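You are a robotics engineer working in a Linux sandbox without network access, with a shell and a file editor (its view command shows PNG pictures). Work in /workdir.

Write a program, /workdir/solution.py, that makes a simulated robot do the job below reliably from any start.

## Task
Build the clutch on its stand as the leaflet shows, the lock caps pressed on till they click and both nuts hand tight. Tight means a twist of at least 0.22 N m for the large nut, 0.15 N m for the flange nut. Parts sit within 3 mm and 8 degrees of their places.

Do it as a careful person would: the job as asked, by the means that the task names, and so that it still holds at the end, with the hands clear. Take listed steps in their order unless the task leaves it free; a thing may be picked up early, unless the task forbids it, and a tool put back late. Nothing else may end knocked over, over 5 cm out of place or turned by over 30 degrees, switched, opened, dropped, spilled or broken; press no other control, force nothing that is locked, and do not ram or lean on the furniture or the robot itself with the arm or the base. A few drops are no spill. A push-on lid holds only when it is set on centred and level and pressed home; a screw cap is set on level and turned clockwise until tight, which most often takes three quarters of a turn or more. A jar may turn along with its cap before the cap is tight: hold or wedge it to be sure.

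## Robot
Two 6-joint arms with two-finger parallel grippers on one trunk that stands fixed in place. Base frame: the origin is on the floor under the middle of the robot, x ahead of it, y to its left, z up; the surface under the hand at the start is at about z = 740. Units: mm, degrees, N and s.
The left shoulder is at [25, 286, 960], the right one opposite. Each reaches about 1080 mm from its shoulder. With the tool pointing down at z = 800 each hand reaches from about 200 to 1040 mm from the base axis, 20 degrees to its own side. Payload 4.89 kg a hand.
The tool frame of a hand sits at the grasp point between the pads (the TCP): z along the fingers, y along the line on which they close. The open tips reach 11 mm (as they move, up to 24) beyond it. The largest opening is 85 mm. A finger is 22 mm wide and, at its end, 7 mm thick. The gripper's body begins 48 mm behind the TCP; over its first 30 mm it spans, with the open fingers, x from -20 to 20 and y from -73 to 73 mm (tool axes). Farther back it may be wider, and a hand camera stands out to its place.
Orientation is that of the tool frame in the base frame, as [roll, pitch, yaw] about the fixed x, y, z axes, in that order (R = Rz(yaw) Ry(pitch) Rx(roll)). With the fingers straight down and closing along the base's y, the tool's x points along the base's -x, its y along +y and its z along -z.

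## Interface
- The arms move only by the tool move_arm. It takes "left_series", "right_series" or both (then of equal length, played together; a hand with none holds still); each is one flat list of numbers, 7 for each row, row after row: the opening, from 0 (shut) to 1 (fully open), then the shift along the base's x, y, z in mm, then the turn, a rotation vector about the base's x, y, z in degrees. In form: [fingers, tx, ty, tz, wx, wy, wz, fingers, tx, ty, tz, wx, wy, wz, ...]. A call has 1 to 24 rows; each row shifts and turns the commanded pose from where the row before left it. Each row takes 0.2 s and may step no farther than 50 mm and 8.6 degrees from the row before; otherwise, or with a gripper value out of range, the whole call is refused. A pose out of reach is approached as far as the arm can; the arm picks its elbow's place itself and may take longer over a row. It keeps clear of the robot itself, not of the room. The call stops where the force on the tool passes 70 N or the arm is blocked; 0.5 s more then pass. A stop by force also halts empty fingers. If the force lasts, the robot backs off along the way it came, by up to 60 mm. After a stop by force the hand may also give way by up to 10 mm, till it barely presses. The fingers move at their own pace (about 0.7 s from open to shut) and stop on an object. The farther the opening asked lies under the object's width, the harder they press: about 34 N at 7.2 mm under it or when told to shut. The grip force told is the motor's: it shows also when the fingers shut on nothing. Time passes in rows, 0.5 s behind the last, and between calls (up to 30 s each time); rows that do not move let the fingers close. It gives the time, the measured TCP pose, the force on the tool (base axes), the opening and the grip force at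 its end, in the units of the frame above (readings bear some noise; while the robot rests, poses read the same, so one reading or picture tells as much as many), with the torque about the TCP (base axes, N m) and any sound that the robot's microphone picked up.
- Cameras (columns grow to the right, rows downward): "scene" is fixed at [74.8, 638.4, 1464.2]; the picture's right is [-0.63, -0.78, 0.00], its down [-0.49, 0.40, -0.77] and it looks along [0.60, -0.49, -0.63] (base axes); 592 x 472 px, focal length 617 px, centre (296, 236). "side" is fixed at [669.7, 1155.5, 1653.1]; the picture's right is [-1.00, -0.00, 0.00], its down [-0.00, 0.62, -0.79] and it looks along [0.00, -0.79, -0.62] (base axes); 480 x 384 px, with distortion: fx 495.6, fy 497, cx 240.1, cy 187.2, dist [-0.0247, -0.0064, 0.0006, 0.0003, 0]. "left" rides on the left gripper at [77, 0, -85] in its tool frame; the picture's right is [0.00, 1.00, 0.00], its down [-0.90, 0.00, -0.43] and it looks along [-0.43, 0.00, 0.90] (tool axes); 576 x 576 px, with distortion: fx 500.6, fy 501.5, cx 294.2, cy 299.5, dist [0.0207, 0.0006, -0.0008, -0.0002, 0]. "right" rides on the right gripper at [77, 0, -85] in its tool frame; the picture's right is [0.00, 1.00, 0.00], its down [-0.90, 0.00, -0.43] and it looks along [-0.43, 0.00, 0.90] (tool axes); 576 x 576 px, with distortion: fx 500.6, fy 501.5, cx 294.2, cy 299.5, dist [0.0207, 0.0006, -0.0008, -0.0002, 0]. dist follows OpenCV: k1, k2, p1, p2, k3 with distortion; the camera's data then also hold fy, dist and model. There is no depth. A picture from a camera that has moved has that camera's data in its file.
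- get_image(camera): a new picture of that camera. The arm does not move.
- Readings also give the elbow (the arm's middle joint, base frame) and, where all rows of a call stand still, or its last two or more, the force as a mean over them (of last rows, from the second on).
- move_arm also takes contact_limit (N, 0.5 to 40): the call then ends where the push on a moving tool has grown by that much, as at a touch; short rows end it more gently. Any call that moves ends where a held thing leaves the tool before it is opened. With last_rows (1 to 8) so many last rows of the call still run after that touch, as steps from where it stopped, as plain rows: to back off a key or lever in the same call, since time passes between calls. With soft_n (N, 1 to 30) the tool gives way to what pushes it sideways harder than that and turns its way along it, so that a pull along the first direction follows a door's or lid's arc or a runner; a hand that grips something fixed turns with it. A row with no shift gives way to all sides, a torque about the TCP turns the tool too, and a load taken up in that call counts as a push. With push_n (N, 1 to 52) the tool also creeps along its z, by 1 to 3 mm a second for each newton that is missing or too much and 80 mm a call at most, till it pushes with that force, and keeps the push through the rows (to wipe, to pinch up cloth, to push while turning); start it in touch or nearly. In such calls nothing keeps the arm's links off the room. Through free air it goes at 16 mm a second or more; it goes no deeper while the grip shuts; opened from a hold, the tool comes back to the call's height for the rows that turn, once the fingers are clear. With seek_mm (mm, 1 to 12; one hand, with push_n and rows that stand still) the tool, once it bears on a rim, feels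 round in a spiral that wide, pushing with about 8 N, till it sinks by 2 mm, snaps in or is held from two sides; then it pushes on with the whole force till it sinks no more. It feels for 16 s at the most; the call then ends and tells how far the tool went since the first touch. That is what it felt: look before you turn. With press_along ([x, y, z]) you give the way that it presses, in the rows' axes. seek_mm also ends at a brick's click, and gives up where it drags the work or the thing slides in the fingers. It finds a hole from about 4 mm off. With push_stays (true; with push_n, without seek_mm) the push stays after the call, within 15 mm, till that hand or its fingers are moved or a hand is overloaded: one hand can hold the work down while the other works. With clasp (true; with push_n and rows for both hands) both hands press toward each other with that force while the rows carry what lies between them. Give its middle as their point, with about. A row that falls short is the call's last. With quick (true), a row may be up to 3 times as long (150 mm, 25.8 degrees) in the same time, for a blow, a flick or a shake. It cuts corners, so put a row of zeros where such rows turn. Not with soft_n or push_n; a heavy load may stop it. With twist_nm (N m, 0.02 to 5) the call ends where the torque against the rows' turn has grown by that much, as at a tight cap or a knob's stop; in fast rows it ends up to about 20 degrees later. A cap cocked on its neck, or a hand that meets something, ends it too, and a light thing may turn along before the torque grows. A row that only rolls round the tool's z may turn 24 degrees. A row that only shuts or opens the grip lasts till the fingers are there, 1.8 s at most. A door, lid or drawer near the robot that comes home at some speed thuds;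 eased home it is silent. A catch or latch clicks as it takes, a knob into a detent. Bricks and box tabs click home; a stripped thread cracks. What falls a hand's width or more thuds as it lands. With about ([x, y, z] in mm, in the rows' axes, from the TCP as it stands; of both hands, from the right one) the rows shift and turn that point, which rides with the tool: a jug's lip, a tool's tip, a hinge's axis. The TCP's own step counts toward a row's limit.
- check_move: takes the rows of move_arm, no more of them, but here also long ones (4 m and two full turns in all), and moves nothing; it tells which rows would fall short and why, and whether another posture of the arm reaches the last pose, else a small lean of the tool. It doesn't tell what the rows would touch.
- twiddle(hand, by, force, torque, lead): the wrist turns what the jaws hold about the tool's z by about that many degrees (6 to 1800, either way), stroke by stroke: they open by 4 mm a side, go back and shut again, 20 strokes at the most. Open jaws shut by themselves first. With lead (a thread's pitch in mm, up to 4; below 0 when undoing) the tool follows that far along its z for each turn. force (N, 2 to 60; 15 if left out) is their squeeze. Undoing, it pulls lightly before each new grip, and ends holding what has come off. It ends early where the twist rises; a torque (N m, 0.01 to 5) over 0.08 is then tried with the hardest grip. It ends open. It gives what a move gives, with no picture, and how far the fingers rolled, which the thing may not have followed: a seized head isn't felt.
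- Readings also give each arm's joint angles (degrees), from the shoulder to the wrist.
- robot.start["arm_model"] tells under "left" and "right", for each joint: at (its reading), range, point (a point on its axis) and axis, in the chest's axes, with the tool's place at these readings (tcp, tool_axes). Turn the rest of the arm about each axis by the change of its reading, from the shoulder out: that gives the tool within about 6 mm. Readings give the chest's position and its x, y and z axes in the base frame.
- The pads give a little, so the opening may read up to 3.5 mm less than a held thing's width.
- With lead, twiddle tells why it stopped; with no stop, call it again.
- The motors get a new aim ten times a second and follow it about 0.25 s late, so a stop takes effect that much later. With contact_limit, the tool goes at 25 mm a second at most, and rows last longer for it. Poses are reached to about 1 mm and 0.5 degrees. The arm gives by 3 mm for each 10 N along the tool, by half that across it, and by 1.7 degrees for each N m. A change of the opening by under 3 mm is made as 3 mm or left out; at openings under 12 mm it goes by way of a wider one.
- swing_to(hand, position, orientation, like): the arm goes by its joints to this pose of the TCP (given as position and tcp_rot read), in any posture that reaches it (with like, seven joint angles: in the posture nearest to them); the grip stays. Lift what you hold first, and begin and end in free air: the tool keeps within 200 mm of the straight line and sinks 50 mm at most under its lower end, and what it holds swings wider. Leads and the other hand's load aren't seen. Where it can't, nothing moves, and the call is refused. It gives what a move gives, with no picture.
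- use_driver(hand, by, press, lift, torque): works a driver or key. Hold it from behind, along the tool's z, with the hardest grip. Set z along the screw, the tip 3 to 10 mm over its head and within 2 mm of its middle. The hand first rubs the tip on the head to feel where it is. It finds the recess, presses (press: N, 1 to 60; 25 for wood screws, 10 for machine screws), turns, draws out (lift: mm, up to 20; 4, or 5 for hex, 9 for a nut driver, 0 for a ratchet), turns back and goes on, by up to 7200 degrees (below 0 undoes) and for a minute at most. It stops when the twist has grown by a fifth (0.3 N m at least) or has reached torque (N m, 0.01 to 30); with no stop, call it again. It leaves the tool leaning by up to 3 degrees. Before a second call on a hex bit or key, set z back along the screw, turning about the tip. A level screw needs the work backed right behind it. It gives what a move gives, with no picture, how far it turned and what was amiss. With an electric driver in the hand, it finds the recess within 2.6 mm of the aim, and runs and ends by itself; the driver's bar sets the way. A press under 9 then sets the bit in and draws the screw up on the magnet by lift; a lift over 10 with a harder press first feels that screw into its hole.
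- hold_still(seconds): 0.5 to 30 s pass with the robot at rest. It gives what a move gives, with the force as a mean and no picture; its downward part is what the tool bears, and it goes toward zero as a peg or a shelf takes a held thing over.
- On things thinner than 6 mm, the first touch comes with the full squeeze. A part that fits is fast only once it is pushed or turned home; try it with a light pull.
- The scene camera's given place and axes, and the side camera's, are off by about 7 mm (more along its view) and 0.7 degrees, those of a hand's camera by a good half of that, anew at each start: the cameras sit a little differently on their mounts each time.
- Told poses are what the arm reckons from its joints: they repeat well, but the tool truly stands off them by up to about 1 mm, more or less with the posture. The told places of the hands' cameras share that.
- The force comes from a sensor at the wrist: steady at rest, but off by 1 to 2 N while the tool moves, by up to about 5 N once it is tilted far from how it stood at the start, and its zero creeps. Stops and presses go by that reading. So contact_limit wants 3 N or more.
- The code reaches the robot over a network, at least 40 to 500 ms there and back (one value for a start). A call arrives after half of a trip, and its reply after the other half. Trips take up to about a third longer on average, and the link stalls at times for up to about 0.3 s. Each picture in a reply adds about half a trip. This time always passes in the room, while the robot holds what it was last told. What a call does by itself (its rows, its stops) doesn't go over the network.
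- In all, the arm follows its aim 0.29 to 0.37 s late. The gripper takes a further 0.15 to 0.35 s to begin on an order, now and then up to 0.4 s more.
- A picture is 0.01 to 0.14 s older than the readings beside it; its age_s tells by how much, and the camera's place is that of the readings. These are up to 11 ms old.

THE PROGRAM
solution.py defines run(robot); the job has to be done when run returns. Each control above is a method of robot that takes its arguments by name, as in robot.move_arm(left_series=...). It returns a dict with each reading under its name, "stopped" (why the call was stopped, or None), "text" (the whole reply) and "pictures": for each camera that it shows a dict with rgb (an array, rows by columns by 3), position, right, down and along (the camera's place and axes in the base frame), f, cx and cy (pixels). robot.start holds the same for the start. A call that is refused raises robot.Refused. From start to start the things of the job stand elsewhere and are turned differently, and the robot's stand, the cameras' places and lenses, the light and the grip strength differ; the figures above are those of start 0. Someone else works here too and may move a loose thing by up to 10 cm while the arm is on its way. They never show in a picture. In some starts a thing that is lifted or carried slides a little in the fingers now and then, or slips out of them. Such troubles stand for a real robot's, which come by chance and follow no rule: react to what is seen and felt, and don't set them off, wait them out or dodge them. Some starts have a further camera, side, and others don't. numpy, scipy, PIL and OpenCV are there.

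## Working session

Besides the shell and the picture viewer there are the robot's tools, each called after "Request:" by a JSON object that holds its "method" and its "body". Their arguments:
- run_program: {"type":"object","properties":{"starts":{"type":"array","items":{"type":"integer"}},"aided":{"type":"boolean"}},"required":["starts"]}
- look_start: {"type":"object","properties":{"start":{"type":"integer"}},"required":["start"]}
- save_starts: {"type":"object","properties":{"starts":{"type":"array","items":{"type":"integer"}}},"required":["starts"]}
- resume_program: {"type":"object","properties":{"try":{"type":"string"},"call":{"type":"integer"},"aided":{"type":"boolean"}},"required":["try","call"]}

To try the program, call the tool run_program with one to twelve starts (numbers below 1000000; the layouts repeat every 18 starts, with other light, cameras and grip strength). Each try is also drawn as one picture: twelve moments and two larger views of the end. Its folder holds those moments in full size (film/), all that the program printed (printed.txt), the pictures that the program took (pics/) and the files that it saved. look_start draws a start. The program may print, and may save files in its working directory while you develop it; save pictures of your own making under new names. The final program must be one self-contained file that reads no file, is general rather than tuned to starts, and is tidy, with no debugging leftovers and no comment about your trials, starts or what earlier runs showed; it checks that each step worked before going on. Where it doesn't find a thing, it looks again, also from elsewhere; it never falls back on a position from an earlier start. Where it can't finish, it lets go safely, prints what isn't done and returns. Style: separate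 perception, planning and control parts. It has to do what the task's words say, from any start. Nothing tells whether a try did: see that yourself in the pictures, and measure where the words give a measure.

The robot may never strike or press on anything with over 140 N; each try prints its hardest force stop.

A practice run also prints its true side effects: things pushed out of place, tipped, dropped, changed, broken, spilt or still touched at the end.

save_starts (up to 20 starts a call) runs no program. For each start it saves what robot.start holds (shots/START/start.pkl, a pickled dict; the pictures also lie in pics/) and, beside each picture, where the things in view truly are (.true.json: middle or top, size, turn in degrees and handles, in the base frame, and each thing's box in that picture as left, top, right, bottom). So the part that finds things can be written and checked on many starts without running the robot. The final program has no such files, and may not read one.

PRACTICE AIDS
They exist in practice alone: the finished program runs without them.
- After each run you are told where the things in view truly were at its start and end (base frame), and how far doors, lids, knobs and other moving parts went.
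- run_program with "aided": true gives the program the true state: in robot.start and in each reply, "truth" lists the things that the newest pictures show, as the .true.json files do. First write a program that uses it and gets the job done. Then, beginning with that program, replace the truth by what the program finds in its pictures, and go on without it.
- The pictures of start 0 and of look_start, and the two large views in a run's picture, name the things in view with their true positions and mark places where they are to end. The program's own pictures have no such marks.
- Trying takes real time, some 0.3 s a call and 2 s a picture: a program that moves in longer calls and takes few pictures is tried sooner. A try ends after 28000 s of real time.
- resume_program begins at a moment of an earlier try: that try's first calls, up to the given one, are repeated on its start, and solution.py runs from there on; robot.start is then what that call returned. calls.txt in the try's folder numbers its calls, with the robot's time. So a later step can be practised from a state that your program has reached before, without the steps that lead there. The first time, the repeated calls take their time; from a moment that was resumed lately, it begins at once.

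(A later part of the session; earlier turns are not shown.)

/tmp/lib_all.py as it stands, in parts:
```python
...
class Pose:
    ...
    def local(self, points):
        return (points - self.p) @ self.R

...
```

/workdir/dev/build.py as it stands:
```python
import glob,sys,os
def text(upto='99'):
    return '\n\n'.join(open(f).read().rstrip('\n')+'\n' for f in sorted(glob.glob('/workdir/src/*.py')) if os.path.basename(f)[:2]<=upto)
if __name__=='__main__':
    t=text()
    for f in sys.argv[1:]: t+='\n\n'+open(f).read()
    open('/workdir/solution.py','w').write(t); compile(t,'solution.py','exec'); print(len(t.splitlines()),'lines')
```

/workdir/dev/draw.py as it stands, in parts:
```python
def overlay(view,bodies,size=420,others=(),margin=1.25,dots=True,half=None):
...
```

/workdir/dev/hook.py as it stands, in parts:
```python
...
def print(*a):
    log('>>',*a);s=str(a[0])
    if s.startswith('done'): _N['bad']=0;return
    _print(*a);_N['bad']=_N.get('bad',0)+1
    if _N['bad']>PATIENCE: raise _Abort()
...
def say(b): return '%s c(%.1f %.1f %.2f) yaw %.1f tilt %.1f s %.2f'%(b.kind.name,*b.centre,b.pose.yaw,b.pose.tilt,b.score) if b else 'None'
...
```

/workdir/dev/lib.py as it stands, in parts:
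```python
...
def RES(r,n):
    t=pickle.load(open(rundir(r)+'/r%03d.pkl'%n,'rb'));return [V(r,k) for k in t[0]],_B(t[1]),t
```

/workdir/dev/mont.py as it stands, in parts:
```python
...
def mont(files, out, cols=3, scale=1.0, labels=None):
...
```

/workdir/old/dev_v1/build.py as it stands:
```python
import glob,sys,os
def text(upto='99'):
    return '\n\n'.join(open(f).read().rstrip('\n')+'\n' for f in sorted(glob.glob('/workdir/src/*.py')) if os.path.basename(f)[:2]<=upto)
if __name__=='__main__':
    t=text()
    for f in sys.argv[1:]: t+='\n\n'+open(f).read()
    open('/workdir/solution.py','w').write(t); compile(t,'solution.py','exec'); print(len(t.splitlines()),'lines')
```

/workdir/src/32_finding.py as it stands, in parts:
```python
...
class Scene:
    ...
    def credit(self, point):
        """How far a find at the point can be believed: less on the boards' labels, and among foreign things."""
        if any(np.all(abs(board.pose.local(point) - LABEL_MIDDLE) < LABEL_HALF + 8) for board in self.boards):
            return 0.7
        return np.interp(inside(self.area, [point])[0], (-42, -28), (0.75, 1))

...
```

```bash
cd /workdir; cat src/50_control.py src/52_skills.py src/60_job.py
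```

```text
# ======================================================================================
# Control: one arm
# ======================================================================================

ROW_SECONDS, ROWS_IN_A_CALL = 0.2, 24
FINEST_STEPS = np.array([[1.0], [0.5]])     # of a shift and of a turn, in the levelled axes of the scene camera


class Arm:
    """An arm with its hand and camera. `tool` is the measured pose, from which every move is reckoned."""

    def __init__(self, robot, side):
        start = robot.start
        self.robot, self.side = robot, side
        self.reach = Reach(start["arm_model"][side], Pose(start["chest position"], np.array(start["chest axes"]).T))
        self.step_axes = turn(Z * bearing(start["pictures"]["scene"]["along"]))
        self.bias = np.zeros(3)     # of the position readings against the camera's told place
        self.offset = np.zeros(3)   # of the other arm's reckoning against this one's
        self.mount = Pose()         # from the camera's told pose to its true one
        self.mat = MAT_TINT
        self.opening = FULL_OPENING
        self.heard = []
        self._take(start)
        self.rig = self.tool.inverse() @ told_pose(start["pictures"][side])

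    def _take(self, reply):
        position, angles, force, torque, width = (reply[f"{self.side}_{name}"] for name in
                                                  ("position", "tcp_rot", "wrist_force", "torque", "grip_width"))
        self.tool = Pose(position - self.bias + self.offset, Rotation.from_euler("xyz", angles, degrees=True).as_matrix())
        self.force, self.torque, self.width = np.array(force, float), np.array(torque, float), float(width)
        self.stopped = reply.get("stopped")
        if reply.get("heard"):
            self.heard.append(str(reply["heard"]))

    def _send(self, rows, **options):
        """Plays rows of a shift and a turn. Tells whether nothing stopped them."""
        for first in range(0, len(rows), ROWS_IN_A_CALL):
            series = [float(x) for row in rows[first:first + ROWS_IN_A_CALL] for x in (self.opening / FULL_OPENING, *row)]
            try:
                self._take(self.robot.move_arm(**{f"{self.side}_series": series}, **options))
            except self.robot.Refused as why:
                self.stopped = f"refused: {why}"
            if self.stopped:
                return False
        return True

    @property
    def camera(self):
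        """The camera's pose in the tool frame."""
        return self.rig @ self.mount

    def look(self):
        picture = self.robot.get_image(camera=self.side)["pictures"][self.side]
        told = told_pose(picture).moved(self.offset)
        self.tool = told @ self.rig.inverse()
        return View(picture, told, self.mount, finger_bodies(self.tool, self.width), self.mat)

    def learn_rig(self, tools, views):
        """Brings the readings and the camera's told poses to agree, from pairs of them at several yaws."""
        rows = np.vstack([np.hstack([tool.R, np.eye(3)]) for tool in tools] + [0.2 * np.eye(6)[3:]])
        gaps = np.concatenate([view.told.p - tool.p for tool, view in zip(tools, views)] + [np.zeros(3)])
        solved = np.linalg.lstsq(rows, gaps, rcond=None)[0]
        turns = Rotation.from_matrix([tool.R.T @ view.told.R for tool, view in zip(tools, views)])
        self.rig, self.bias = Pose(solved[:3], turns.mean().as_matrix()), self.bias - solved[3:]

    def _rows(self, start, goal, speed):
        """The rows that lead from start to goal."""
        poses = self.reach.path(start, goal, speed * ROW_SECONDS, 8.1)
        return [np.r_[after.p - before.p, turn_vector(after.R @ before.R.T)] for before, after in zip(poses, poses[1:])]

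    def move(self, *goals, speed=200, rest=0, **options):
        """Goes through the goals and stays for `rest` rows. Tells whether nothing stopped the arm."""
        rows = [row for start, goal in zip((self.tool, *goals), goals) for row in self._rows(start, goal, speed)]
        if rows:
            total = np.sum(rows, 0).reshape(2, 3) @ self.step_axes
            rows[-1] += ((np.round(total / FINEST_STEPS) * FINEST_STEPS - total) @ self.step_axes.T).ravel()
        return self._send(rows + [np.zeros(6)] * rest, **options)

    def shift(self, way, **options):
        return self.move(self.tool.moved(way), **options)

    def roll(self, by, step, rest=0, **options):
        """Turns the hand clockwise about its axis, by `step` in each row at most."""
        count = int(np.ceil(abs(by) / step))
        return self._send([np.r_[0, 0, 0, self.tool.axis * by / count]] * count + [np.zeros(6)] * rest, **options)

    def grip(self, opening):
        self.opening = float(np.clip(opening, 0, FULL_OPENING))
        self.move(rest=2)
# ======================================================================================
# Control: what one arm can do in the scene
# ======================================================================================

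class Setback(Exception):
    """Something did not go as planned; it may be tried again."""


class Worker:
    """An arm with its skills. `held` is the part between its fingers, in the tool frame."""

    def __init__(self, arm):
        self.arm, self.planner = arm, Planner(arm.reach)
        self.held, self.grasp, self.held_width = None, None, 0.0

    @property
    def scene(self):
        return self.planner.scene

    @property
    def load(self):
        """The held part in the base frame."""
        return self.held.at(self.arm.tool @ self.held.pose)

    # ---- moving and looking ----------------------------------------------------------

    def check_hold(self):
        if self.held and self.arm.width < max(self.held_width - 2.5, 0.5 * self.held_width):
            raise Setback(f"the {self.held.kind.name} has slipped from the fingers")

    def go(self, *goals, slack=5, **options):
        unhindered = self.arm.move(*goals, **options)
        self.check_hold()
        if not unhindered or length(self.arm.tool.p - goals[-1].p) > slack:
            raise Setback("the arm did not get where it was sent")

    def travel(self, goal, height=TRAVEL_HEIGHT):
        """Goes up, across and down, and comes to rest."""
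        start, planner = self.arm.tool, self.planner
        way = planner.route(start, goal, self.held) if self.held else [planner.lifted(tool, height) for tool in (start, goal)]
        self.go(*way, goal, rest=3)

    def descend_to(self, goal, width, least=0.0, without=None):
        """Travels to a pose among other things, and feels its way where it comes close to them."""
        room = max(least, headroom(self.planner.obstacles(goal.p, without), goal, width, 0, 8) + 8)
        self.travel(goal.moved(Z * room))
        if room:
            self.go(goal, speed=50, rest=1, contact_limit=8)

    def park(self):
        self.travel(self.planner.parking())

    def look_at(self, point, distance=CLOSE, count=2):
        self.arm.opening = FULL_OPENING
        roll = self.arm.reach.posture(self.arm.tool).roll
        views = []
        for tool in sorted(self.planner.vantages(self.arm.camera, point, distance, count),
                           key=lambda tool: abs(self.arm.reach.posture(tool).roll - roll)):
            self.travel(tool, LOOK_HEIGHT)
            views.append(self.arm.look())
        return views

    # ---- taking and leaving ----------------------------------------------------------

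    def take(self, grasp):
        """Closes the fingers on a part, after a last look that it still lies there."""
        arm, part, name = self.arm, grasp.part, grasp.part.kind.name
        arm.opening = grasp.width + grasp.gap
        self.descend_to(grasp.tool @ Pose(-Z * STANDOFF), arm.opening)
        seen = fit(part, [arm.look()], self.scene.bodies(part), Belief(part.pose, (2, 2, 0.01), (0.01, 0.01, 3)))
        if seen.score < min(FAINT, 0.6 * part.score) or length(seen.centre - part.centre) > 2:
            raise Setback(f"the {name} is not where it was")
        goal = seen.pose @ grasp.held.pose.inverse()
        self.go(goal @ Pose(-Z * (STANDOFF - 5)), speed=25)
        self.planner.failed.append(grasp.tool)
        arm.move(goal, speed=20, contact_limit=7)
        short = (goal.p - arm.tool.p) @ goal.axis
        if short > grasp.spare + 1:
            raise Setback(f"the fingers met something on their way to the {name}")
        arm.grip(grasp.width - part.kind.squeeze)
        if not max(grasp.width - 3.2, 1) < arm.width < grasp.width + 2.5:
            arm.grip(grasp.width + grasp.gap)
            raise Setback(f"the fingers did not close on the {name}")
        self.planner.failed.pop()
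        view = arm.look()
        expected = arm.tool @ grasp.held.pose.moved(arm.tool.local(goal.p) * (1, 0, 1))
        self.held, self.grasp, self.held_width = part.at(arm.tool.inverse() @ expected), grasp, arm.width
        self.measure_hold(view)

    def measure_hold(self, view, carried=False):
        seen = fit_in_hand(self.load, view, self.arm.tool, carried)
        self.held = seen.at(self.arm.tool.inverse() @ seen.pose)

    def lift(self):
        self.scene.forget(self.grasp.part)
        self.go(self.arm.tool.moved(Z * 22), speed=25, contact_limit=16)

    def let_go(self):
        """Opens the fingers a little and draws them off the part."""
        self.arm.grip(max(self.grasp.width, self.arm.width) + RELEASE_GAP)
        self.held = None
        self.go(self.arm.tool.moved(30 * (Z if self.arm.tool.tilt > 140 else -self.arm.tool.axis)), speed=50)

    def set_down(self, tool):
        """Leaves the held part on the ground; `tool` is the pose in which it touches."""
        self.travel(tool.moved(Z * 22))
        self.arm.move(tool.moved(-Z * 0.5), speed=12, contact_limit=5)
        self.check_hold()
        part = self.load
        self.let_go()
        self.scene.refuted.clear()
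        self.scene.loose.append(Body(part.kind, part.pose, 1.0))

    # ---- building --------------------------------------------------------------------

    def height_over(self, step):
        return self.load.pose.p[2] - (self.scene.frame(step.host) @ step.seat).p[2]

    def lean_to(self, point):
        """Makes up for the arm's coarse steps: leans the hand a little, to bring a small part over the point."""
        tool, foot = self.arm.tool, self.load.pose.p
        if self.held.shape.radius < 14:
            lean = swing(unit(foot - tool.p), unit(foot + flat(point - foot) - tool.p))
            self.go(tool.turned(unit(lean) * min(length(lean), 14 / self.held.shape.radius), tool.p))

    def insert(self, step, twist):
        """Brings the held part on to its pin or shaft, so far that it may be let go."""
        arm = self.arm

        def seat():
            return self.scene.frame(step.host) @ step.seat @ twist

        def tool_at(height):
            return (seat() @ self.held.pose.inverse()).moved(Z * height)

        self.descend_to(tool_at(step.lead + 10), self.grasp.width, least=10)
        for _ in range(3):
            view = arm.look()
            self.measure_hold(view, carried=True)
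            self.scene.track_clutch([view], [self.load])
            room = headroom(self.planner.obstacles(tool_at(0).p), tool_at(0), self.grasp.width, RELEASE_GAP, 1.0)
            if room > step.slack + 0.5 or not arm.reach.allows(tool_at(0)):
                raise Setback(f"the {step.kind.name} has shifted in the fingers")
            self.go(tool_at(step.lead + 6), speed=25, rest=1)
            self.lean_to(seat().p)
            arm.shift(Z * (max(room, step.thread - 1, 0) - 0.7 - self.height_over(step)), speed=15, contact_limit=6)
            self.check_hold()
            if self.height_over(step) > step.slack:
                arm.move(rest=4, push_n=10, seek_mm=2.5, press_along=[0, 0, -1])
                self.check_hold()
            if self.height_over(step) <= step.slack:
                return
            self.go(arm.tool.moved(Z * (step.lead + 10 - self.height_over(step))), speed=25, rest=2, contact_limit=25)
        raise Setback(f"the {step.kind.name} does not go on")

    def press(self, part, step):
        """Presses a part home with the shut fingers. Tells whether it clicked."""
        arm, point = self.arm, part.pose @ step.press
        outward = unit(flat(point - self.scene.stand.centre))
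        tool = min((Pose(point - 1.5 * outward + Z * tip_reach(0), hand_turn(bearing(outward) + quarter))
                    for quarter in (-90, 90)), key=self.planner.strain)
        arm.opening = 0
        self.descend_to(tool.moved(Z * 4), 0, least=10)
        for force in (16, 24, 32) if step.click else (12,):
            arm.move(rest=8, push_n=force)
            if "snap" in " ".join(arm.heard):
                break
        self.go(arm.tool.moved(Z * 30), speed=50, slack=15)
        return "snap" in " ".join(arm.heard)

    def regrip(self):
        """Takes the held nut anew, centred on the shaft, with the wrist wound back. Returns the free hand's torque."""
        arm, nut = self.arm, self.load
        arm.grip(self.grasp.width * 1.16 + 5)
        back = 60 * ((160 - arm.reach.posture(arm.tool).roll) // 60)
        if back > 0:
            arm.roll(-back, 23)
        height = nut.pose.p[2] + self.grasp.held.pose.p[2]
        arm.move(Pose(flat(self.scene.stand.pose.p) + Z * height, hand_turn(yaw_and_lean(arm.tool)[0])), speed=25)
        self.held = self.grasp.held.at(self.grasp.held.pose.moved(Z * (arm.tool.p[2] - height)))
        unloaded = arm.torque[2]
        arm.grip(0)
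        return unloaded

    def screw(self, step):
        """Runs the held nut down its thread and tightens it. Tells whether it is tight."""
        arm = self.arm
        for _ in range(14):
            stroke, pace = max(15, arm.reach.posture(arm.tool).roll + 155), 15 if self.height_over(step) > 2.5 else 8
            free = arm.roll(stroke, pace, push_n=5, twist_nm=0.6 * step.torque)
            unloaded = self.regrip()
            if not free and self.height_over(step) < 2.5 and self.tighten(step.torque, unloaded):
                return True
        return False

    def tighten(self, torque, unloaded):
        """Turns on in small steps till the nut bears the torque at rest."""
        twists = [0.0]
        for _ in range(50):
            self.arm.roll(1.0, 1.0, rest=2)
            twists.append(self.arm.torque[2] - unloaded)
            if min(twists[-1], np.mean(twists[-2:])) >= torque:
                print(f"  tight at {twists[-1]:.2f} N m")
                return True
        return False
# ======================================================================================
# The job
# ======================================================================================

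TRIES = 7           # for each step
SEATED = 2.3        # how far any point of a part may be off its place


class Unfinished(Exception):
    """The job cannot go on."""


class Job:
    def __init__(self, robot):
        self.workers = {side: Worker(Arm(robot, side)) for side in ("left", "right")}
        self.worker = self.workers["left"]
        self.scene = None
        self.to_do = list(STEPS)

    def run(self):
        try:
            self.get_to_know_the_bench()
            while self.to_do:
                self.carry_out(self.to_do[0])
                print(f"done: {self.to_do.pop(0).kind.name}")
        except (Unfinished, Setback) as why:
            print(f"cannot go on: {why}")
            self.recover()
        with suppress(Setback):
            self.worker.park()
        print("not done: " + ", ".join(step.kind.name for step in self.to_do) if self.to_do else "the clutch is built")

    def use(self, side):
        """Hands the bench over to one arm."""
        if self.worker is not self.workers[side]:
            self.worker.park()
            self.worker = self.workers[side]
        return self.worker

    def worker_at(self, point):
        aside = point[1] - self.scene.stand.centre[1]
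        return self.worker if abs(aside) < 60 else self.use("left" if aside > 0 else "right")

    # ---- finding things --------------------------------------------------------------

    def get_to_know_the_bench(self):
        for side, way in (("right", -Y), ("left", Y)):
            worker = self.use(side)
            stand = self.calibrate(worker)
            worker.planner.scene = self.scene = self.scene or Scene(stand)
            worker.arm.offset = self.scene.stand.pose.p - stand.pose.p
            self.find_board(worker, way)

    def calibrate(self, worker):
        """Finds the stand with one arm's camera, and from several sides of it how that camera is mounted."""
        arm, planner = worker.arm, worker.planner
        places = [self.scene.stand.pose.p] if self.scene else []
        for place in places + [np.array([x, y, planner.level]) for y in (0, 250, -250) for x in (640, 450, 820)]:
            for view in worker.look_at(place, FAR, 1):
                view.mat = arm.mat = view.mat_tint()
                stand = find_stand(view, planner.level)
                if not stand:
                    continue
                tools, views = [], []
                for tool in planner.round_the_stand(arm.camera, stand):
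                    worker.travel(tool, LOOK_HEIGHT)
                    tools.append(arm.tool)
                    views.append(arm.look())
                found = calibrate(views, stand)
                if found:
                    arm.learn_rig(tools, views)
                    arm.mount = found[0]
                    return found[1]
        raise Unfinished("the stand is not to be seen")

    def find_board(self, worker, way):
        """Finds the board on one side of the stand, and the parts around it."""
        scene = self.scene
        for ahead, aside in product((0, -130, 130), (260, 400)):
            for view in worker.look_at(scene.stand.pose.p + ahead * X + aside * way, FAR, 1):
                board = find_board(view, scene.level)
                if not board or (board.centre - scene.stand.centre) @ way < 0:
                    continue
                views = [view for place in quarters(board) for view in worker.look_at(place, MIDDLING, 1)]
                board = max((fit_level(Body(kind, board.pose), views) for kind in BOARDS), key=lambda body: body.score)
                if board.score > 0.3:
                    scene.boards.append(board)
                    scene.search(views, [kind for kind in PARTS if home_of(kind) is board.kind])
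                    return
        raise Unfinished("a parts board is not to be seen")

    def sweeps(self, kind):
        """Lists of places to look at for a missing part, the likeliest first."""
        scene = self.scene
        boards = sorted(scene.boards, key=lambda board: board.kind is not home_of(kind))
        clutch = [scene.stand.centre, *scene.stand.pose.p + polar(100, np.arange(45, 360, 90))]
        for body in [body for body in scene.lost[::-1] if body.kind is kind][:2]:
            yield [flat(body.centre) + Z * scene.level] + (clutch if length(body.centre - scene.stand.centre) < 150 else [])
        yield quarters(boards[0])
        yield clutch
        yield quarters(boards[1])
        low, high = scene.area.min(0), scene.area.max(0)
        for y in np.linspace(low[1] - 40, high[1] + 40, 7)[::1 if boards[0].centre[1] < boards[1].centre[1] else -1]:
            yield [np.array([x, y, scene.level]) for x in np.linspace(low[0], high[0] + 100, 4)]

    def look_for(self, kind, places):
        """Looks at one place after another till a further part of the kind shows. Returns all that might be one."""
        scene, leads = self.scene, []
        for place in places:
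            if scene.wanting(kind) and not any(body in scene.trusted() for body in leads):
                clutch = length(place - scene.stand.centre) < 5
                views = self.worker_at(place).look_at(place, CLOSE if clutch else MIDDLING)
                leads += scene.search(views, [kind])
                if clutch and scene.wanting(kind):
                    leads += scene.comb_clutch(views, kind)
        return leads

    def locate(self, kind):
        """A loose part of the kind, measured from close by; first of all one that has fallen on to the stand."""
        scene, leads = self.scene, []
        scene.refuted.clear()
        for places in chain([[]], self.sweeps(kind)):
            leads += self.look_for(kind, places)
            for _ in range(3):
                choice = scene.parts(kind) or [body for body in leads if not scene.is_refuted(body)]
                part = choice and self.inspect(max(choice, key=lambda body: body.score + scene.on_the_stand(body.centre)))
                if part:
                    return part
        for body in sorted(scene.refuted, key=lambda body: -body.score)[:2]:
            scene.refuted.clear()
            part = body.score > FAINT and self.inspect(body, FAINT)
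            if part:
                return part
        raise Unfinished(f"no {kind.name} is to be seen")

    def inspect(self, part, bar=LIKELY):
        """Looks at a part and its neighbours from close by. Returns it if it is there."""
        scene = self.scene
        views = self.worker_at(part.centre).look_at(part.centre)
        scene.forget(part)
        scene.review(views)
        seen = scene.recognise(part.kind, part.centre, views, [part]) if views else Body(part.kind, part.pose)
        if not (seen.score > bar and scene.admit(seen)):
            scene.refuted += [Body(part.kind, part.pose), seen]
            scene.lost += [part] if part.score > SURE else []
        scene.search(views, bar=0.5)
        return seen if seen in scene.loose else None

    # ---- building --------------------------------------------------------------------

    def put_aside(self, part):
        """Moves a part to a free spot, and stands it up as far as one grasp allows. Tells whether there was a way."""
        worker = self.worker
        planner = worker.planner
        grasps = sorted(planner.grasps(part), key=lambda grasp: grasp.cost + planner.righting(grasp.held, grasp.width)[0])
        for grasp in islice(filter(planner.open_above, grasps), 10):
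            tool = planner.to_set_down(grasp.held, grasp.width, part.centre)
            if tool:
                print(f"  laying the {part.kind.name} down anew")
                worker.take(grasp)
                worker.lift()
                worker.set_down(planner.to_set_down(worker.held, grasp.width, part.centre) or tool)
                return True
        return False

    def fetch(self, step):
        """Takes a part for the step in a way in which it can go on. Returns how it will be turned against its seat."""
        for _ in range(6):
            part = self.locate(step.kind)
            planner = self.worker.planner
            hindrances = [other for other in self.scene.loose if other is not part and other.covers(part)]
            plan = None if hindrances else planner.to_seat(planner.grasps(part), step)
            if plan:
                self.worker.take(plan[0])
                self.worker.lift()
                return plan[1]
            if hindrances or not self.put_aside(part):
                hindrances = hindrances or [other for other in self.scene.loose if other is not part and other.near(part, 20)]
                if not any(seen and self.put_aside(seen) for seen in map(self.inspect, hindrances)):
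                    break
        raise Setback(f"there is no way to take the {step.kind.name}")

    def look_at_seat(self, step):
        """The step's part if it is at or over its seat."""
        scene = self.scene
        views = self.worker.look_at(scene.frame(step.host) @ step.seat @ step.kind.shape.centre)
        scene.track_clutch(views, [Body(step.kind, scene.frame(step.host) @ step.seat)])
        if step.kind is LARGE_NUT:
            scene.refit_plate(views)
        seated = Body(step.kind, scene.frame(step.host) @ step.seat)
        hints = [seated.at(seated.pose.moved(Z * height)) for height in np.arange(0, min(step.lead, 26) + 1, 2.5)]
        part = scene.recognise(step.kind, seated.centre, views, hints)
        return part if part.score > LIKELY else None

    def carry_out(self, step):
        part, fast = None, not (step.click or step.torque)
        for worker in self.workers.values():
            worker.arm.heard.clear()
        for _ in range(TRIES):
            fallen = None
            try:
                if part is None:
                    twist = self.fetch(step)
                    self.worker.insert(step, twist)
                elif step.torque:
                    self.worker.take(self.worker.planner.grasps(part)[0])
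                else:
                    fast = self.worker.press(part, step) or fast
                if step.torque:
                    fast = self.worker.screw(step)
                if self.worker.held:
                    self.worker.let_go()
            except Setback as why:
                print(f"  {why}")
                fallen = self.recover()
            part = self.look_at_seat(step)
            if fallen and not part:
                self.look_for(fallen.kind, next(self.sweeps(fallen.kind)))
            if part:
                seat = self.scene.frame(step.host) @ step.seat
                if fast and step.misfit(part, seat) < SEATED:
                    self.scene.built.append(part)
                    return
                over = step.misfit(part, seat.moved(Z * (part.pose.p - seat.p)[2])) < SEATED
                if not (over and (step.torque or step.press is not None)):
                    print(f"  the {step.kind.name} does not sit right")
                    self.scene.loose.append(Body(part.kind, part.pose, 1.0))
                    part = None
        raise Unfinished(f"the {step.kind.name} would not go on")

    def recover(self):
        """Frees the hand and sets down what it still holds. Returns the part if that was lost instead."""
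        worker, arm = self.worker, self.worker.arm
        if worker.held:
            try:
                worker.check_hold()
                arm.shift(Z * 25, speed=25, contact_limit=25)
                tool = worker.planner.to_set_down(worker.held, worker.grasp.width, arm.tool.p)
                if tool and not arm.stopped:
                    worker.set_down(tool)
            except Setback:
                pass
        fallen = worker.held and worker.load
        if fallen:
            self.scene.lost.append(fallen)
            arm.grip(worker.grasp.width + RELEASE_GAP)
            worker.held = None
        arm.shift(-arm.tool.axis * 25, speed=25)
        return fallen


def run(robot):
    Job(robot).run()
```

```bash
cd /workdir; cat src/30_vision.py; cat dev/draw.py dev/mont.py
```

```text
# ======================================================================================
# Perception: pictures, and the fit of a shape's edges to them
# ======================================================================================

# Logarithms of red and blue over green: of the bench's mat, roughly, and of other things against the mat.
MAT_TINT = np.array([-0.27, -0.16])
TINTS = {"mat": (0, 0), "wood": (0.43, -0.16), "grey": (0.28, 0.12), "yellow": (0.39, -0.39), "red": (1.05, 0.05),
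         "blue": (-0.02, 0.43)}


class View:
    """A picture with its camera's lens and pose; `mount` corrects the pose that was told."""

    def __init__(self, picture, told, mount, fingers=(), mat=MAT_TINT):
        self.rgb = np.asarray(picture["rgb"], np.uint8)
        self.focal = np.array([picture["f"], picture.get("fy", picture["f"])], float)
        self.middle = np.array([picture["cx"], picture["cy"]], float)
        self.distortion = np.array(picture.get("dist", np.zeros(5)), float)
        self.told, self.pose, self.fingers, self.mat = told, told @ mount, list(fingers), mat

    def project(self, points):
        local = self.pose.local(points)
        x, y = (np.clip(local[..., k] / np.maximum(local[..., 2], 1.0), -2, 2) for k in (0, 1))
        k1, k2, p1, p2, _ = self.distortion
        r2 = x * x + y * y
        gain = 1 + k1 * r2 + k2 * r2 * r2 + 2 * p1 * y + 2 * p2 * x
        return np.stack([x * gain + p2 * r2, y * gain + p1 * r2], -1) * self.focal + self.middle

    def rays(self, pixels):
        ideal = (np.asarray(pixels, float) - self.middle) / self.focal
        xy = cv2.undistortPoints(ideal.reshape(-1, 1, 2), np.eye(3), self.distortion).reshape(ideal.shape)
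        return unit(np.concatenate([xy, np.ones_like(xy[..., :1])], -1) @ self.pose.R.T)

    def on_level(self, pixels, z):
        rays = self.rays(pixels)
        return self.pose.p + rays * (z - self.pose.p[2]) / np.minimum(rays[..., 2:], -0.05)

    def scale(self, point):
        """Pixels for each mm at a point."""
        return self.focal[0] / max(self.pose.local(point)[2], 1.0)

    def shows(self, points, others=(), border=4):
        """Which of the points lie in the picture, hidden neither by the fingers nor by the others."""
        pixels = self.project(points)
        shown = np.all((pixels > border) & (pixels < np.array(self.rgb.shape[1::-1]) - 1 - border), -1)
        for body in [*self.fingers, *others]:
            if shown.any():
                shown[shown] = ~body.hides(points[shown], self.pose.p)
        return shown

    @cached_property
    def tints(self):
        logs = np.log(cv2.GaussianBlur(self.rgb.astype(np.float32), (0, 0), 0.8) + 2)
        return logs[..., ::2] - logs[..., 1:2]

    @cached_property
    def colours(self):
        """For each named colour the mask of the pixels that come nearest to it."""
        nearest = np.argmin([length(self.tints - np.float32(self.mat + tint)) for tint in TINTS.values()], 0)
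        return {name: np.uint8(nearest == k) for k, name in enumerate(TINTS)}

    def mat_tint(self):
        """The tint that the mat has in this camera."""
        tints, mat = self.tints[::4, ::4].reshape(-1, 2), self.mat
        for spread in (0.25, 0.15, 0.1):
            mat = np.median(np.vstack([mat, tints[length(tints - mat) < spread]]), 0)
        return mat

    def coloured(self, points, colour):
        return sample(self.colours[colour], self.project(points)[None], cv2.INTER_NEAREST)[0]

    @cached_property
    def slopes(self):
        smooth = cv2.GaussianBlur(self.rgb.astype(np.float32), (0, 0), 0.7)
        return cv2.Scharr(smooth, -1, 1, 0) / 32, cv2.Scharr(smooth, -1, 0, 1) / 32

    @cached_property
    def grain(self):
        """The slope that an edge must have to stand out."""
        gx, gy = self.slopes
        return 1.5 + 1.5 * float(np.median(np.sqrt(dot(gx, gx) + dot(gy, gy))[::4, ::4]))

    @cached_property
    def directions(self):
        """For each pixel the doubled angle of its slope, as a complex number that is 1 long on an edge."""
        gx, gy = self.slopes
        xx, yy, xy = dot(gx, gx), dot(gy, gy), dot(gx, gy)
        return ((xx - yy + 2j * xy) / (xx + yy + self.grain ** 2)).astype(np.complex64)


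def sample(image, pixels, mode=cv2.INTER_LINEAR):
    pixels = pixels.astype(np.float32)
    return cv2.remap(image, pixels[..., 0], pixels[..., 1], mode, borderMode=cv2.BORDER_REPLICATE)


class Outline:
    """The edges of a body that should show in a view."""

    def __init__(self, view, body, others=()):
        points, tangents, weights = body.shape.edges(body.pose.local(view.pose.p))
        shown = view.shows(body.pose @ points, others)
        self.view, self.others, self.whole = view, others, weights.sum()
        self.points, self.tangents, self.weights = points[shown], tangents[shown], weights[shown]

    def drawn(self, pose):
        """Pixels of the edge points, and the normals of the edges there."""
        pixels = self.view.project(pose @ self.points)
        ahead = self.view.project(pose @ (self.points + 0.1 * self.tangents)) - pixels
        return pixels, unit(ahead[:, ::-1] * (1, -1))

    def match(self, pose, reach):
        """For each edge point the offset in pixels to the likeliest edge in the picture, and its clarity."""
        pixels, normals = self.drawn(pose)
        steps = np.arange(-np.ceil(reach) - 0.5, np.ceil(reach) + 0.6, 0.5)
        line = pixels[:, None] + normals[:, None] * steps[:, None]
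        gx, gy = (sample(slope, line, cv2.INTER_CUBIC) for slope in self.view.slopes)
        nx, ny = normals[:, 0, None, None], normals[:, 1, None, None]
        across, along = length(gx * nx + gy * ny), length(gx * ny - gy * nx)
        clarity = (across ** 2 / (across ** 2 + 3 * along ** 2 + self.view.grain ** 2))[:, 1:-1]
        before, here, after = across[:, :-2], across[:, 1:-1], across[:, 2:]
        clarity = clarity * ((here >= before) & (here > after))
        best = np.argmax(clarity * here ** 0.3 * np.exp(-0.7 * (steps[1:-1] / reach) ** 2), 1)
        before, here, after, clarity = (a[np.arange(len(best)), best] for a in (before, here, after, clarity))
        offsets = steps[1 + best] + np.clip(0.25 * (after - before) / np.maximum(2 * here - before - after, 1e-6),
                                            -0.25, 0.25)
        return pixels + normals * offsets[:, None], offsets, clarity

    def planes(self, pose, reach):
        """Normals of the planes through the camera and the matched edges, in pixels for each mm, with weights."""
        found, _, clarity = self.match(pose, reach)
        normals = unit(np.cross(self.tangents @ pose.R.T, self.view.rays(found)))
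        gains = self.view.focal[0] / length(pose @ self.points - self.view.pose.p)
        return normals * gains[:, None], self.weights * clarity ** 2

    def support(self, pose):
        """The weight of the edges that the picture bears out."""
        _, offsets, clarity = self.match(pose, 2.0)
        slack = 0.6 + 0.2 * self.view.scale(pose @ self.points[0])
        return self.weights @ (clarity * np.exp(-0.5 * (offsets / slack) ** 2))


def outlines_of(body, views, others=()):
    others = [other for other in others if other.near(body, 30)]
    outlines = [Outline(view, body, others) for view in views]
    return [o for o in outlines if len(o.points) >= 8 and o.weights.sum() > 0.12 * o.whole]


def judged(body, outlines):
    """The body with its score, from 0 to 1: how much of what should show of it does show, in its colour."""
    if not outlines:
        return Body(body.kind, body.pose)
    borne, whole = sum(o.support(body.pose) for o in outlines), 3.0 + sum(o.weights.sum() for o in outlines)
    if body.kind.colour:
        core = body.pose @ body.shape.core
        shown = [(o.view, core[o.view.shows(core, o.others)]) for o in outlines]
        hits = np.concatenate([[1]] + [view.coloured(points, body.kind.colour) for view, points in shown if len(points)])
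        borne *= min(1.0, 2 * hits.mean())
    return Body(body.kind, body.pose, borne / whole, whole)


@dataclass
class Belief:
    """A pose with its spread along and about three axes, from which a fit may depart at a cost."""
    pose: Pose
    shift: tuple = (30, 30, 30)
    twist: tuple = (30, 30, 30)
    axes: np.ndarray = field(default_factory=lambda: np.eye(3))

    def rows(self, pose, centre):
        gain = np.kron(np.eye(2), self.axes.T) / np.array([*self.shift, *self.twist], float)[:, None]
        return gain, gain @ np.r_[pose @ centre - self.pose @ centre, turn_vector(pose.R @ self.pose.R.T)]


def fit(body, views, others=(), belief=None, reaches=(6, 4, 2.5, 1.5)):
    """Moves the body till its edges lie on those in the views."""
    pose, centre = body.pose, body.shape.centre
    belief = belief or Belief(pose)
    outlines, drawn = outlines_of(body, views, others), pose
    for reach in reaches:
        if not outlines:
            break
        normals, weights = (np.concatenate(a) for a in zip(*(o.planes(pose, reach) for o in outlines)))
        points = np.vstack([o.points for o in outlines])
        eyes = np.vstack([np.tile(o.view.pose.p, (len(o.points), 1)) for o in outlines])
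        for softness in (0.8, 0.5, 0.35, 0.35):
            placed, pivot = pose @ points, pose @ centre
            misses = dot(normals, placed - eyes)
            slopes = np.hstack([normals, np.radians(np.cross(placed - pivot, normals))])
            weighted = slopes.T * (0.5 * weights / (1 + (misses / (softness * reach)) ** 2))
            gain, departure = belief.rows(pose, centre)
            step = -np.linalg.solve(weighted @ slopes + gain.T @ gain, weighted @ misses + gain.T @ departure)
            pose = pose.turned(step[3:], pivot).moved(step[:3])
        if length(pose @ centre - drawn @ centre) + length(turn_vector(pose.R @ drawn.R.T)) / 2 > 1:
            outlines, drawn = outlines_of(body.at(pose), views, others), pose
    return judged(body.at(pose), outlines)


def slide(body, view, span, others=()):
    """Shifts the body on its level, by up to span, to where its edges agree best with one view."""
    outline = Outline(view, body, others)
    if len(outline.points) < 8:
        return Body(body.kind, body.pose, 0.0)
    pixels, normals = outline.drawn(body.pose)
    thin = slice(None, None, 1 + len(pixels) // 250)
    pixels, normals, weights = np.round(pixels[thin]).astype(int), normals[thin], outline.weights[thin]
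    reach = int(np.ceil(span * view.scale(body.centre)))
    field_ = np.pad(view.directions, reach)
    total = np.zeros((2 * reach + 1,) * 2, np.complex64)
    for (u, v), factor in zip(pixels, (weights * (normals[:, 0] - 1j * normals[:, 1]) ** 2).astype(np.complex64)):
        total += factor * field_[v:v + 2 * reach + 1, u:u + 2 * reach + 1]
    v, u = np.unravel_index(np.argmax(total.real), total.shape)
    goal = view.on_level(view.project(body.centre) + (u - reach, v - reach), body.centre[2])
    return Body(body.kind, body.pose.moved(goal - body.centre), total.real[v, u] / (3.0 + weights.sum()))


def calibrate(views, stand):
    """Finds the correction of a hand camera's pose, and the stand's place, from views of the stand."""
    matches = []
    for view in views:
        near = slide(stand, view, 14)
        alone = fit(near, [view], belief=Belief(near.pose, (8, 8, 8), (1, 1, 1)), reaches=(12, 8, 5, 3, 2, 1.5))
        if alone.score > 0.3:
            outline = Outline(view, alone)
            normals, weights = outline.planes(alone.pose, 1.5)
            matches.append((view.told, outline.points, normals @ view.pose.R * np.sqrt(weights)[:, None]))
    if len(matches) < 4:
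        return None

    def misses(x):
        mount = Pose(x[:3], turn(x[3:6]))
        rows = [dot(normals, (told @ mount).local(points + x[6:])) for told, points, normals in matches]
        return np.concatenate(rows + [x[:3] / 8, x[3:6]])

    x = np.r_[np.zeros(6), stand.pose.p]
    x = least_squares(misses, x).x
    x = least_squares(misses, x, loss="soft_l1", f_scale=0.5).x
    return Pose(x[:3], turn(x[3:6])), Body(STAND, Pose(x[6:]))


def told_pose(picture):
    axes = np.stack([picture["right"], picture["down"], picture["along"]], 1)
    return Pose(picture["position"], Rotation.from_matrix(axes).as_matrix())
def overlay(view,bodies,size=420,others=(),margin=1.25,dots=True,half=None):
    b=bodies[0]; c=view.project(b.centre); h=half or max(12,b.shape.radius*view.scale(b.centre)*margin); k=size/(2*h)
    M=np.array([[k,0,size/2-k*c[0]],[0,k,size/2-k*c[1]]])
    im=cv2.warpAffine(view.rgb[:,:,::-1],M,(size,size),flags=cv2.INTER_CUBIC)
    if dots:
      for b in bodies:
        o=Outline(view,b,[x for x in others if x is not b])
        if len(o.points)==0: continue
        px,_=o.drawn(b.pose);_,off,cl=o.match(b.pose,2.0)
        for q,d,c_ in zip(px@M[:,:2].T+M[:,2],off,cl):
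            cv2.circle(im,(int(q[0]*8),int(q[1]*8)),8,(0,255,0) if abs(d)<1 and c_>.4 else (255,0,255),-1,cv2.LINE_AA,3)
    return im
def whole(view,bodies):
    im=view.rgb[:,:,::-1].copy()
    for b in bodies:
        o=Outline(view,b)
        if len(o.points)==0: continue
        for q in o.drawn(b.pose)[0]: im[int(round(q[1])),int(round(q[0]))]=(255,0,255)
        c=view.project(b.centre);cv2.putText(im,'%s %.2f'%(b.kind.name,b.score),(int(c[0])+8,int(c[1])-8),0,.4,(255,255,255))
    return im
def say(b): return '%s c(%.2f %.2f %.2f) yaw %.1f tilt %.1f s %.2f'%(b.kind.name,*b.centre,b.pose.yaw,b.pose.tilt,b.score)
def edge_report(b,views,reach=2.5,others=()):
    rows=[]
    for v in views:
        o=Outline(v,b,others)
        if len(o.points)<3: continue
        n,w=o.planes(b.pose,reach);m=dot(n,b.pose@o.points-v.pose.p);nl=n@b.pose.R
        out=np.cross(o.tangents,Z);vert=abs(o.tangents[:,2])>.9;out[vert]=unit(flat(o.points[vert]))
        rows.append(np.c_[np.round(dot(o.points,out),1),np.where(vert,-1,np.round(o.points[:,2],1)),dot(nl,out),nl[:,2],m,w/o.weights])
    A=np.vstack(rows)
    for k in np.unique(A[:,:2],axis=0):
        a=A[(A[:,:2]==k).all(1)]
        if len(a)<25: continue
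        x=least_squares(lambda x:np.r_[(a[:,2:4]@x+a[:,4])*np.sqrt(a[:,5]),x*.1],[0,0],loss='cauchy',f_scale=.5)
        print('   r %.1f z %.1f -> r %.2f z %.2f  n %d clar %.2f med %.2f'%(*k,*(k+x.x),len(a),a[:,5].mean(),np.median(abs(a[:,2:4]@x.x+a[:,4]))))
import sys, cv2, numpy as np
def mont(files, out, cols=3, scale=1.0, labels=None):
    ims=[cv2.imread(f) if isinstance(f,str) else f for f in files]
    ims=[cv2.resize(i,None,fx=scale,fy=scale,interpolation=cv2.INTER_AREA if scale<1 else cv2.INTER_CUBIC) for i in ims]
    h=max(i.shape[0] for i in ims); w=max(i.shape[1] for i in ims)
    rows=(len(ims)+cols-1)//cols
    M=np.zeros((rows*h,cols*w,3),np.uint8)
    for k,i in enumerate(ims):
        r,c=divmod(k,cols); M[r*h:r*h+i.shape[0],c*w:c*w+i.shape[1]]=i
        lab=labels[k] if labels else (files[k][-28:] if isinstance(files[k],str) else str(k))
        cv2.putText(M,lab,(c*w+3,r*h+12),0,0.4,(0,0,0),3);cv2.putText(M,lab,(c*w+3,r*h+12),0,0.4,(0,255,255),1)
    cv2.imwrite(out,M)
if __name__=='__main__':
    mont(sys.argv[4:],sys.argv[1],int(sys.argv[2]),float(sys.argv[3]))
```

```bash
cd /workdir/dev; cat > /tmp/a.py <<'E'
from lib import *
R=(26,6)
ims=[]
for n in (110,56,67):
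    vs,b,t=RES(R,n)
    for v in vs:
        ims.append(overlay(v,[b],size=330,margin=2.2,dots=False)); ims.append(overlay(v,[b],size=330,margin=2.2))
    sc=vs[0].scene
    print(say(b),sc.credit(b.centre),[bd.pose.local(b.centre) for bd in sc.boards])
mont(ims,'/workdir/view/a.png',4)
E
OMP_NUM_THREADS=1 PYTHONPATH=. python3 /tmp/a.py; grep -n "" /workdir/runs/026_start6/calls.txt | sed -n 58,84p | cut -c1-200
```

```text
58:58 170.3 s get_image
59:59 182.4 s move_arm
60:60 182.8 s get_image
61:61 184.6 s move_arm
62:62 187.2 s move_arm
63:63 189.3 s move_arm
64:64 191.6 s move_arm
65:65 193.9 s move_arm
66:66 196.5 s move_arm
67:67 196.9 s get_image
68:68 201.8 s move_arm
69:69 202.2 s get_image
70:70 209.1 s move_arm
71:71 209.5 s get_image
72:72 214.3 s move_arm
73:73 214.7 s get_image
74:74 226.2 s move_arm
75:75 226.7 s get_image
76:76 228.2 s move_arm
77:77 230.9 s move_arm
78:78 232.9 s move_arm
79:79 233.3 s get_image
80:80 235.7 s move_arm
81:81 239.1 s move_arm
82:82 242.6 s move_arm
83:83 244.9 s move_arm
84:84 246.9 s move_armTraceback (most recent call last):
  File "/tmp/a.py", line 1, in <module>
    from lib import *
  File "/workdir/dev/lib.py", line 4, in <module>
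    _t=build.text(); open('/tmp/lib_all.py','w').write(_t); exec(compile(_t,'/tmp/lib_all.py','exec'))
                                                            ~~~~^^^^^^^^^^^^^^^^^^^^^^^^^^^^^^^^^^^^^^
  File "/tmp/lib_all.py", line 11, in <module>
    import cv2
ModuleNotFoundError: No module named 'cv2'
```

View /workdir/view/a.png

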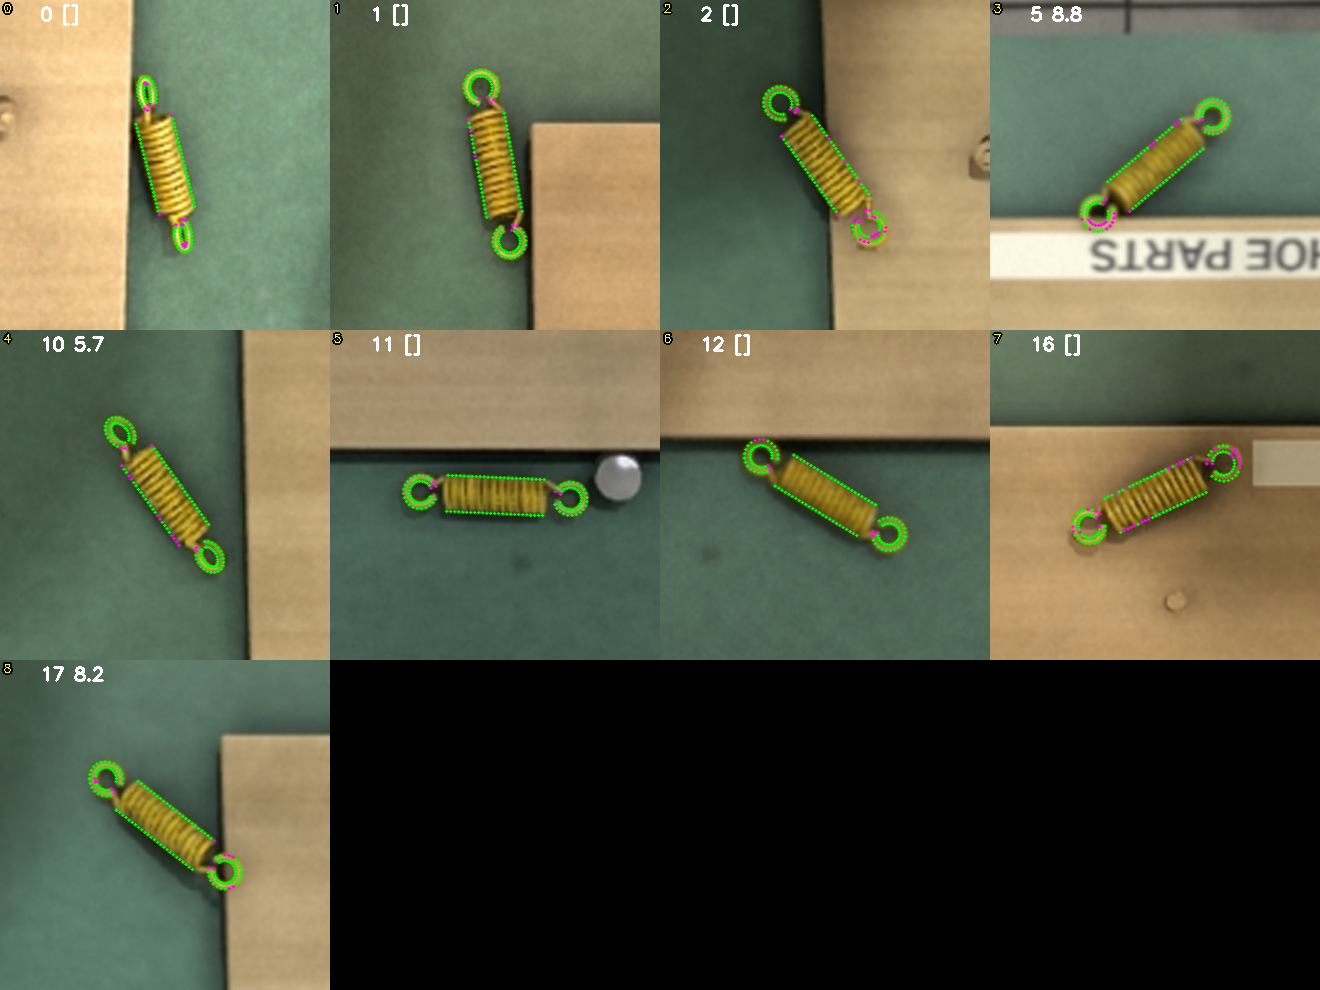

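```bash
cd /workdir/dev; echo $PYTHONPATH; cat > /workdir/dev/py <<'E'
#!/bin/bash
OMP_NUM_THREADS=1 PYTHONPATH=$PYTHONPATH:/workdir/dev exec python3 "$@"
E
chmod +x py; ./py /tmp/a.py
```

```text
spring c(502.97 -251.12 752.95) yaw 88.8 tilt 0.0 s 0.40 0.7 [array([-146.79,   29.73,   13.51]), array([-146.95, -569.81,   13.52])]
washer c(550.40 279.12 760.41) yaw -141.2 tilt 0.0 s 0.82 1.0 [array([-99.9 , 560.02,  20.97]), array([-100.24,  -39.84,   20.97])]
large nut c(551.70 283.80 753.03) yaw 5.4 tilt 0.0 s 0.85 1.0 [array([-98.6 , 564.7 ,  13.59]), array([-98.89, -34.94,  13.58])]
```

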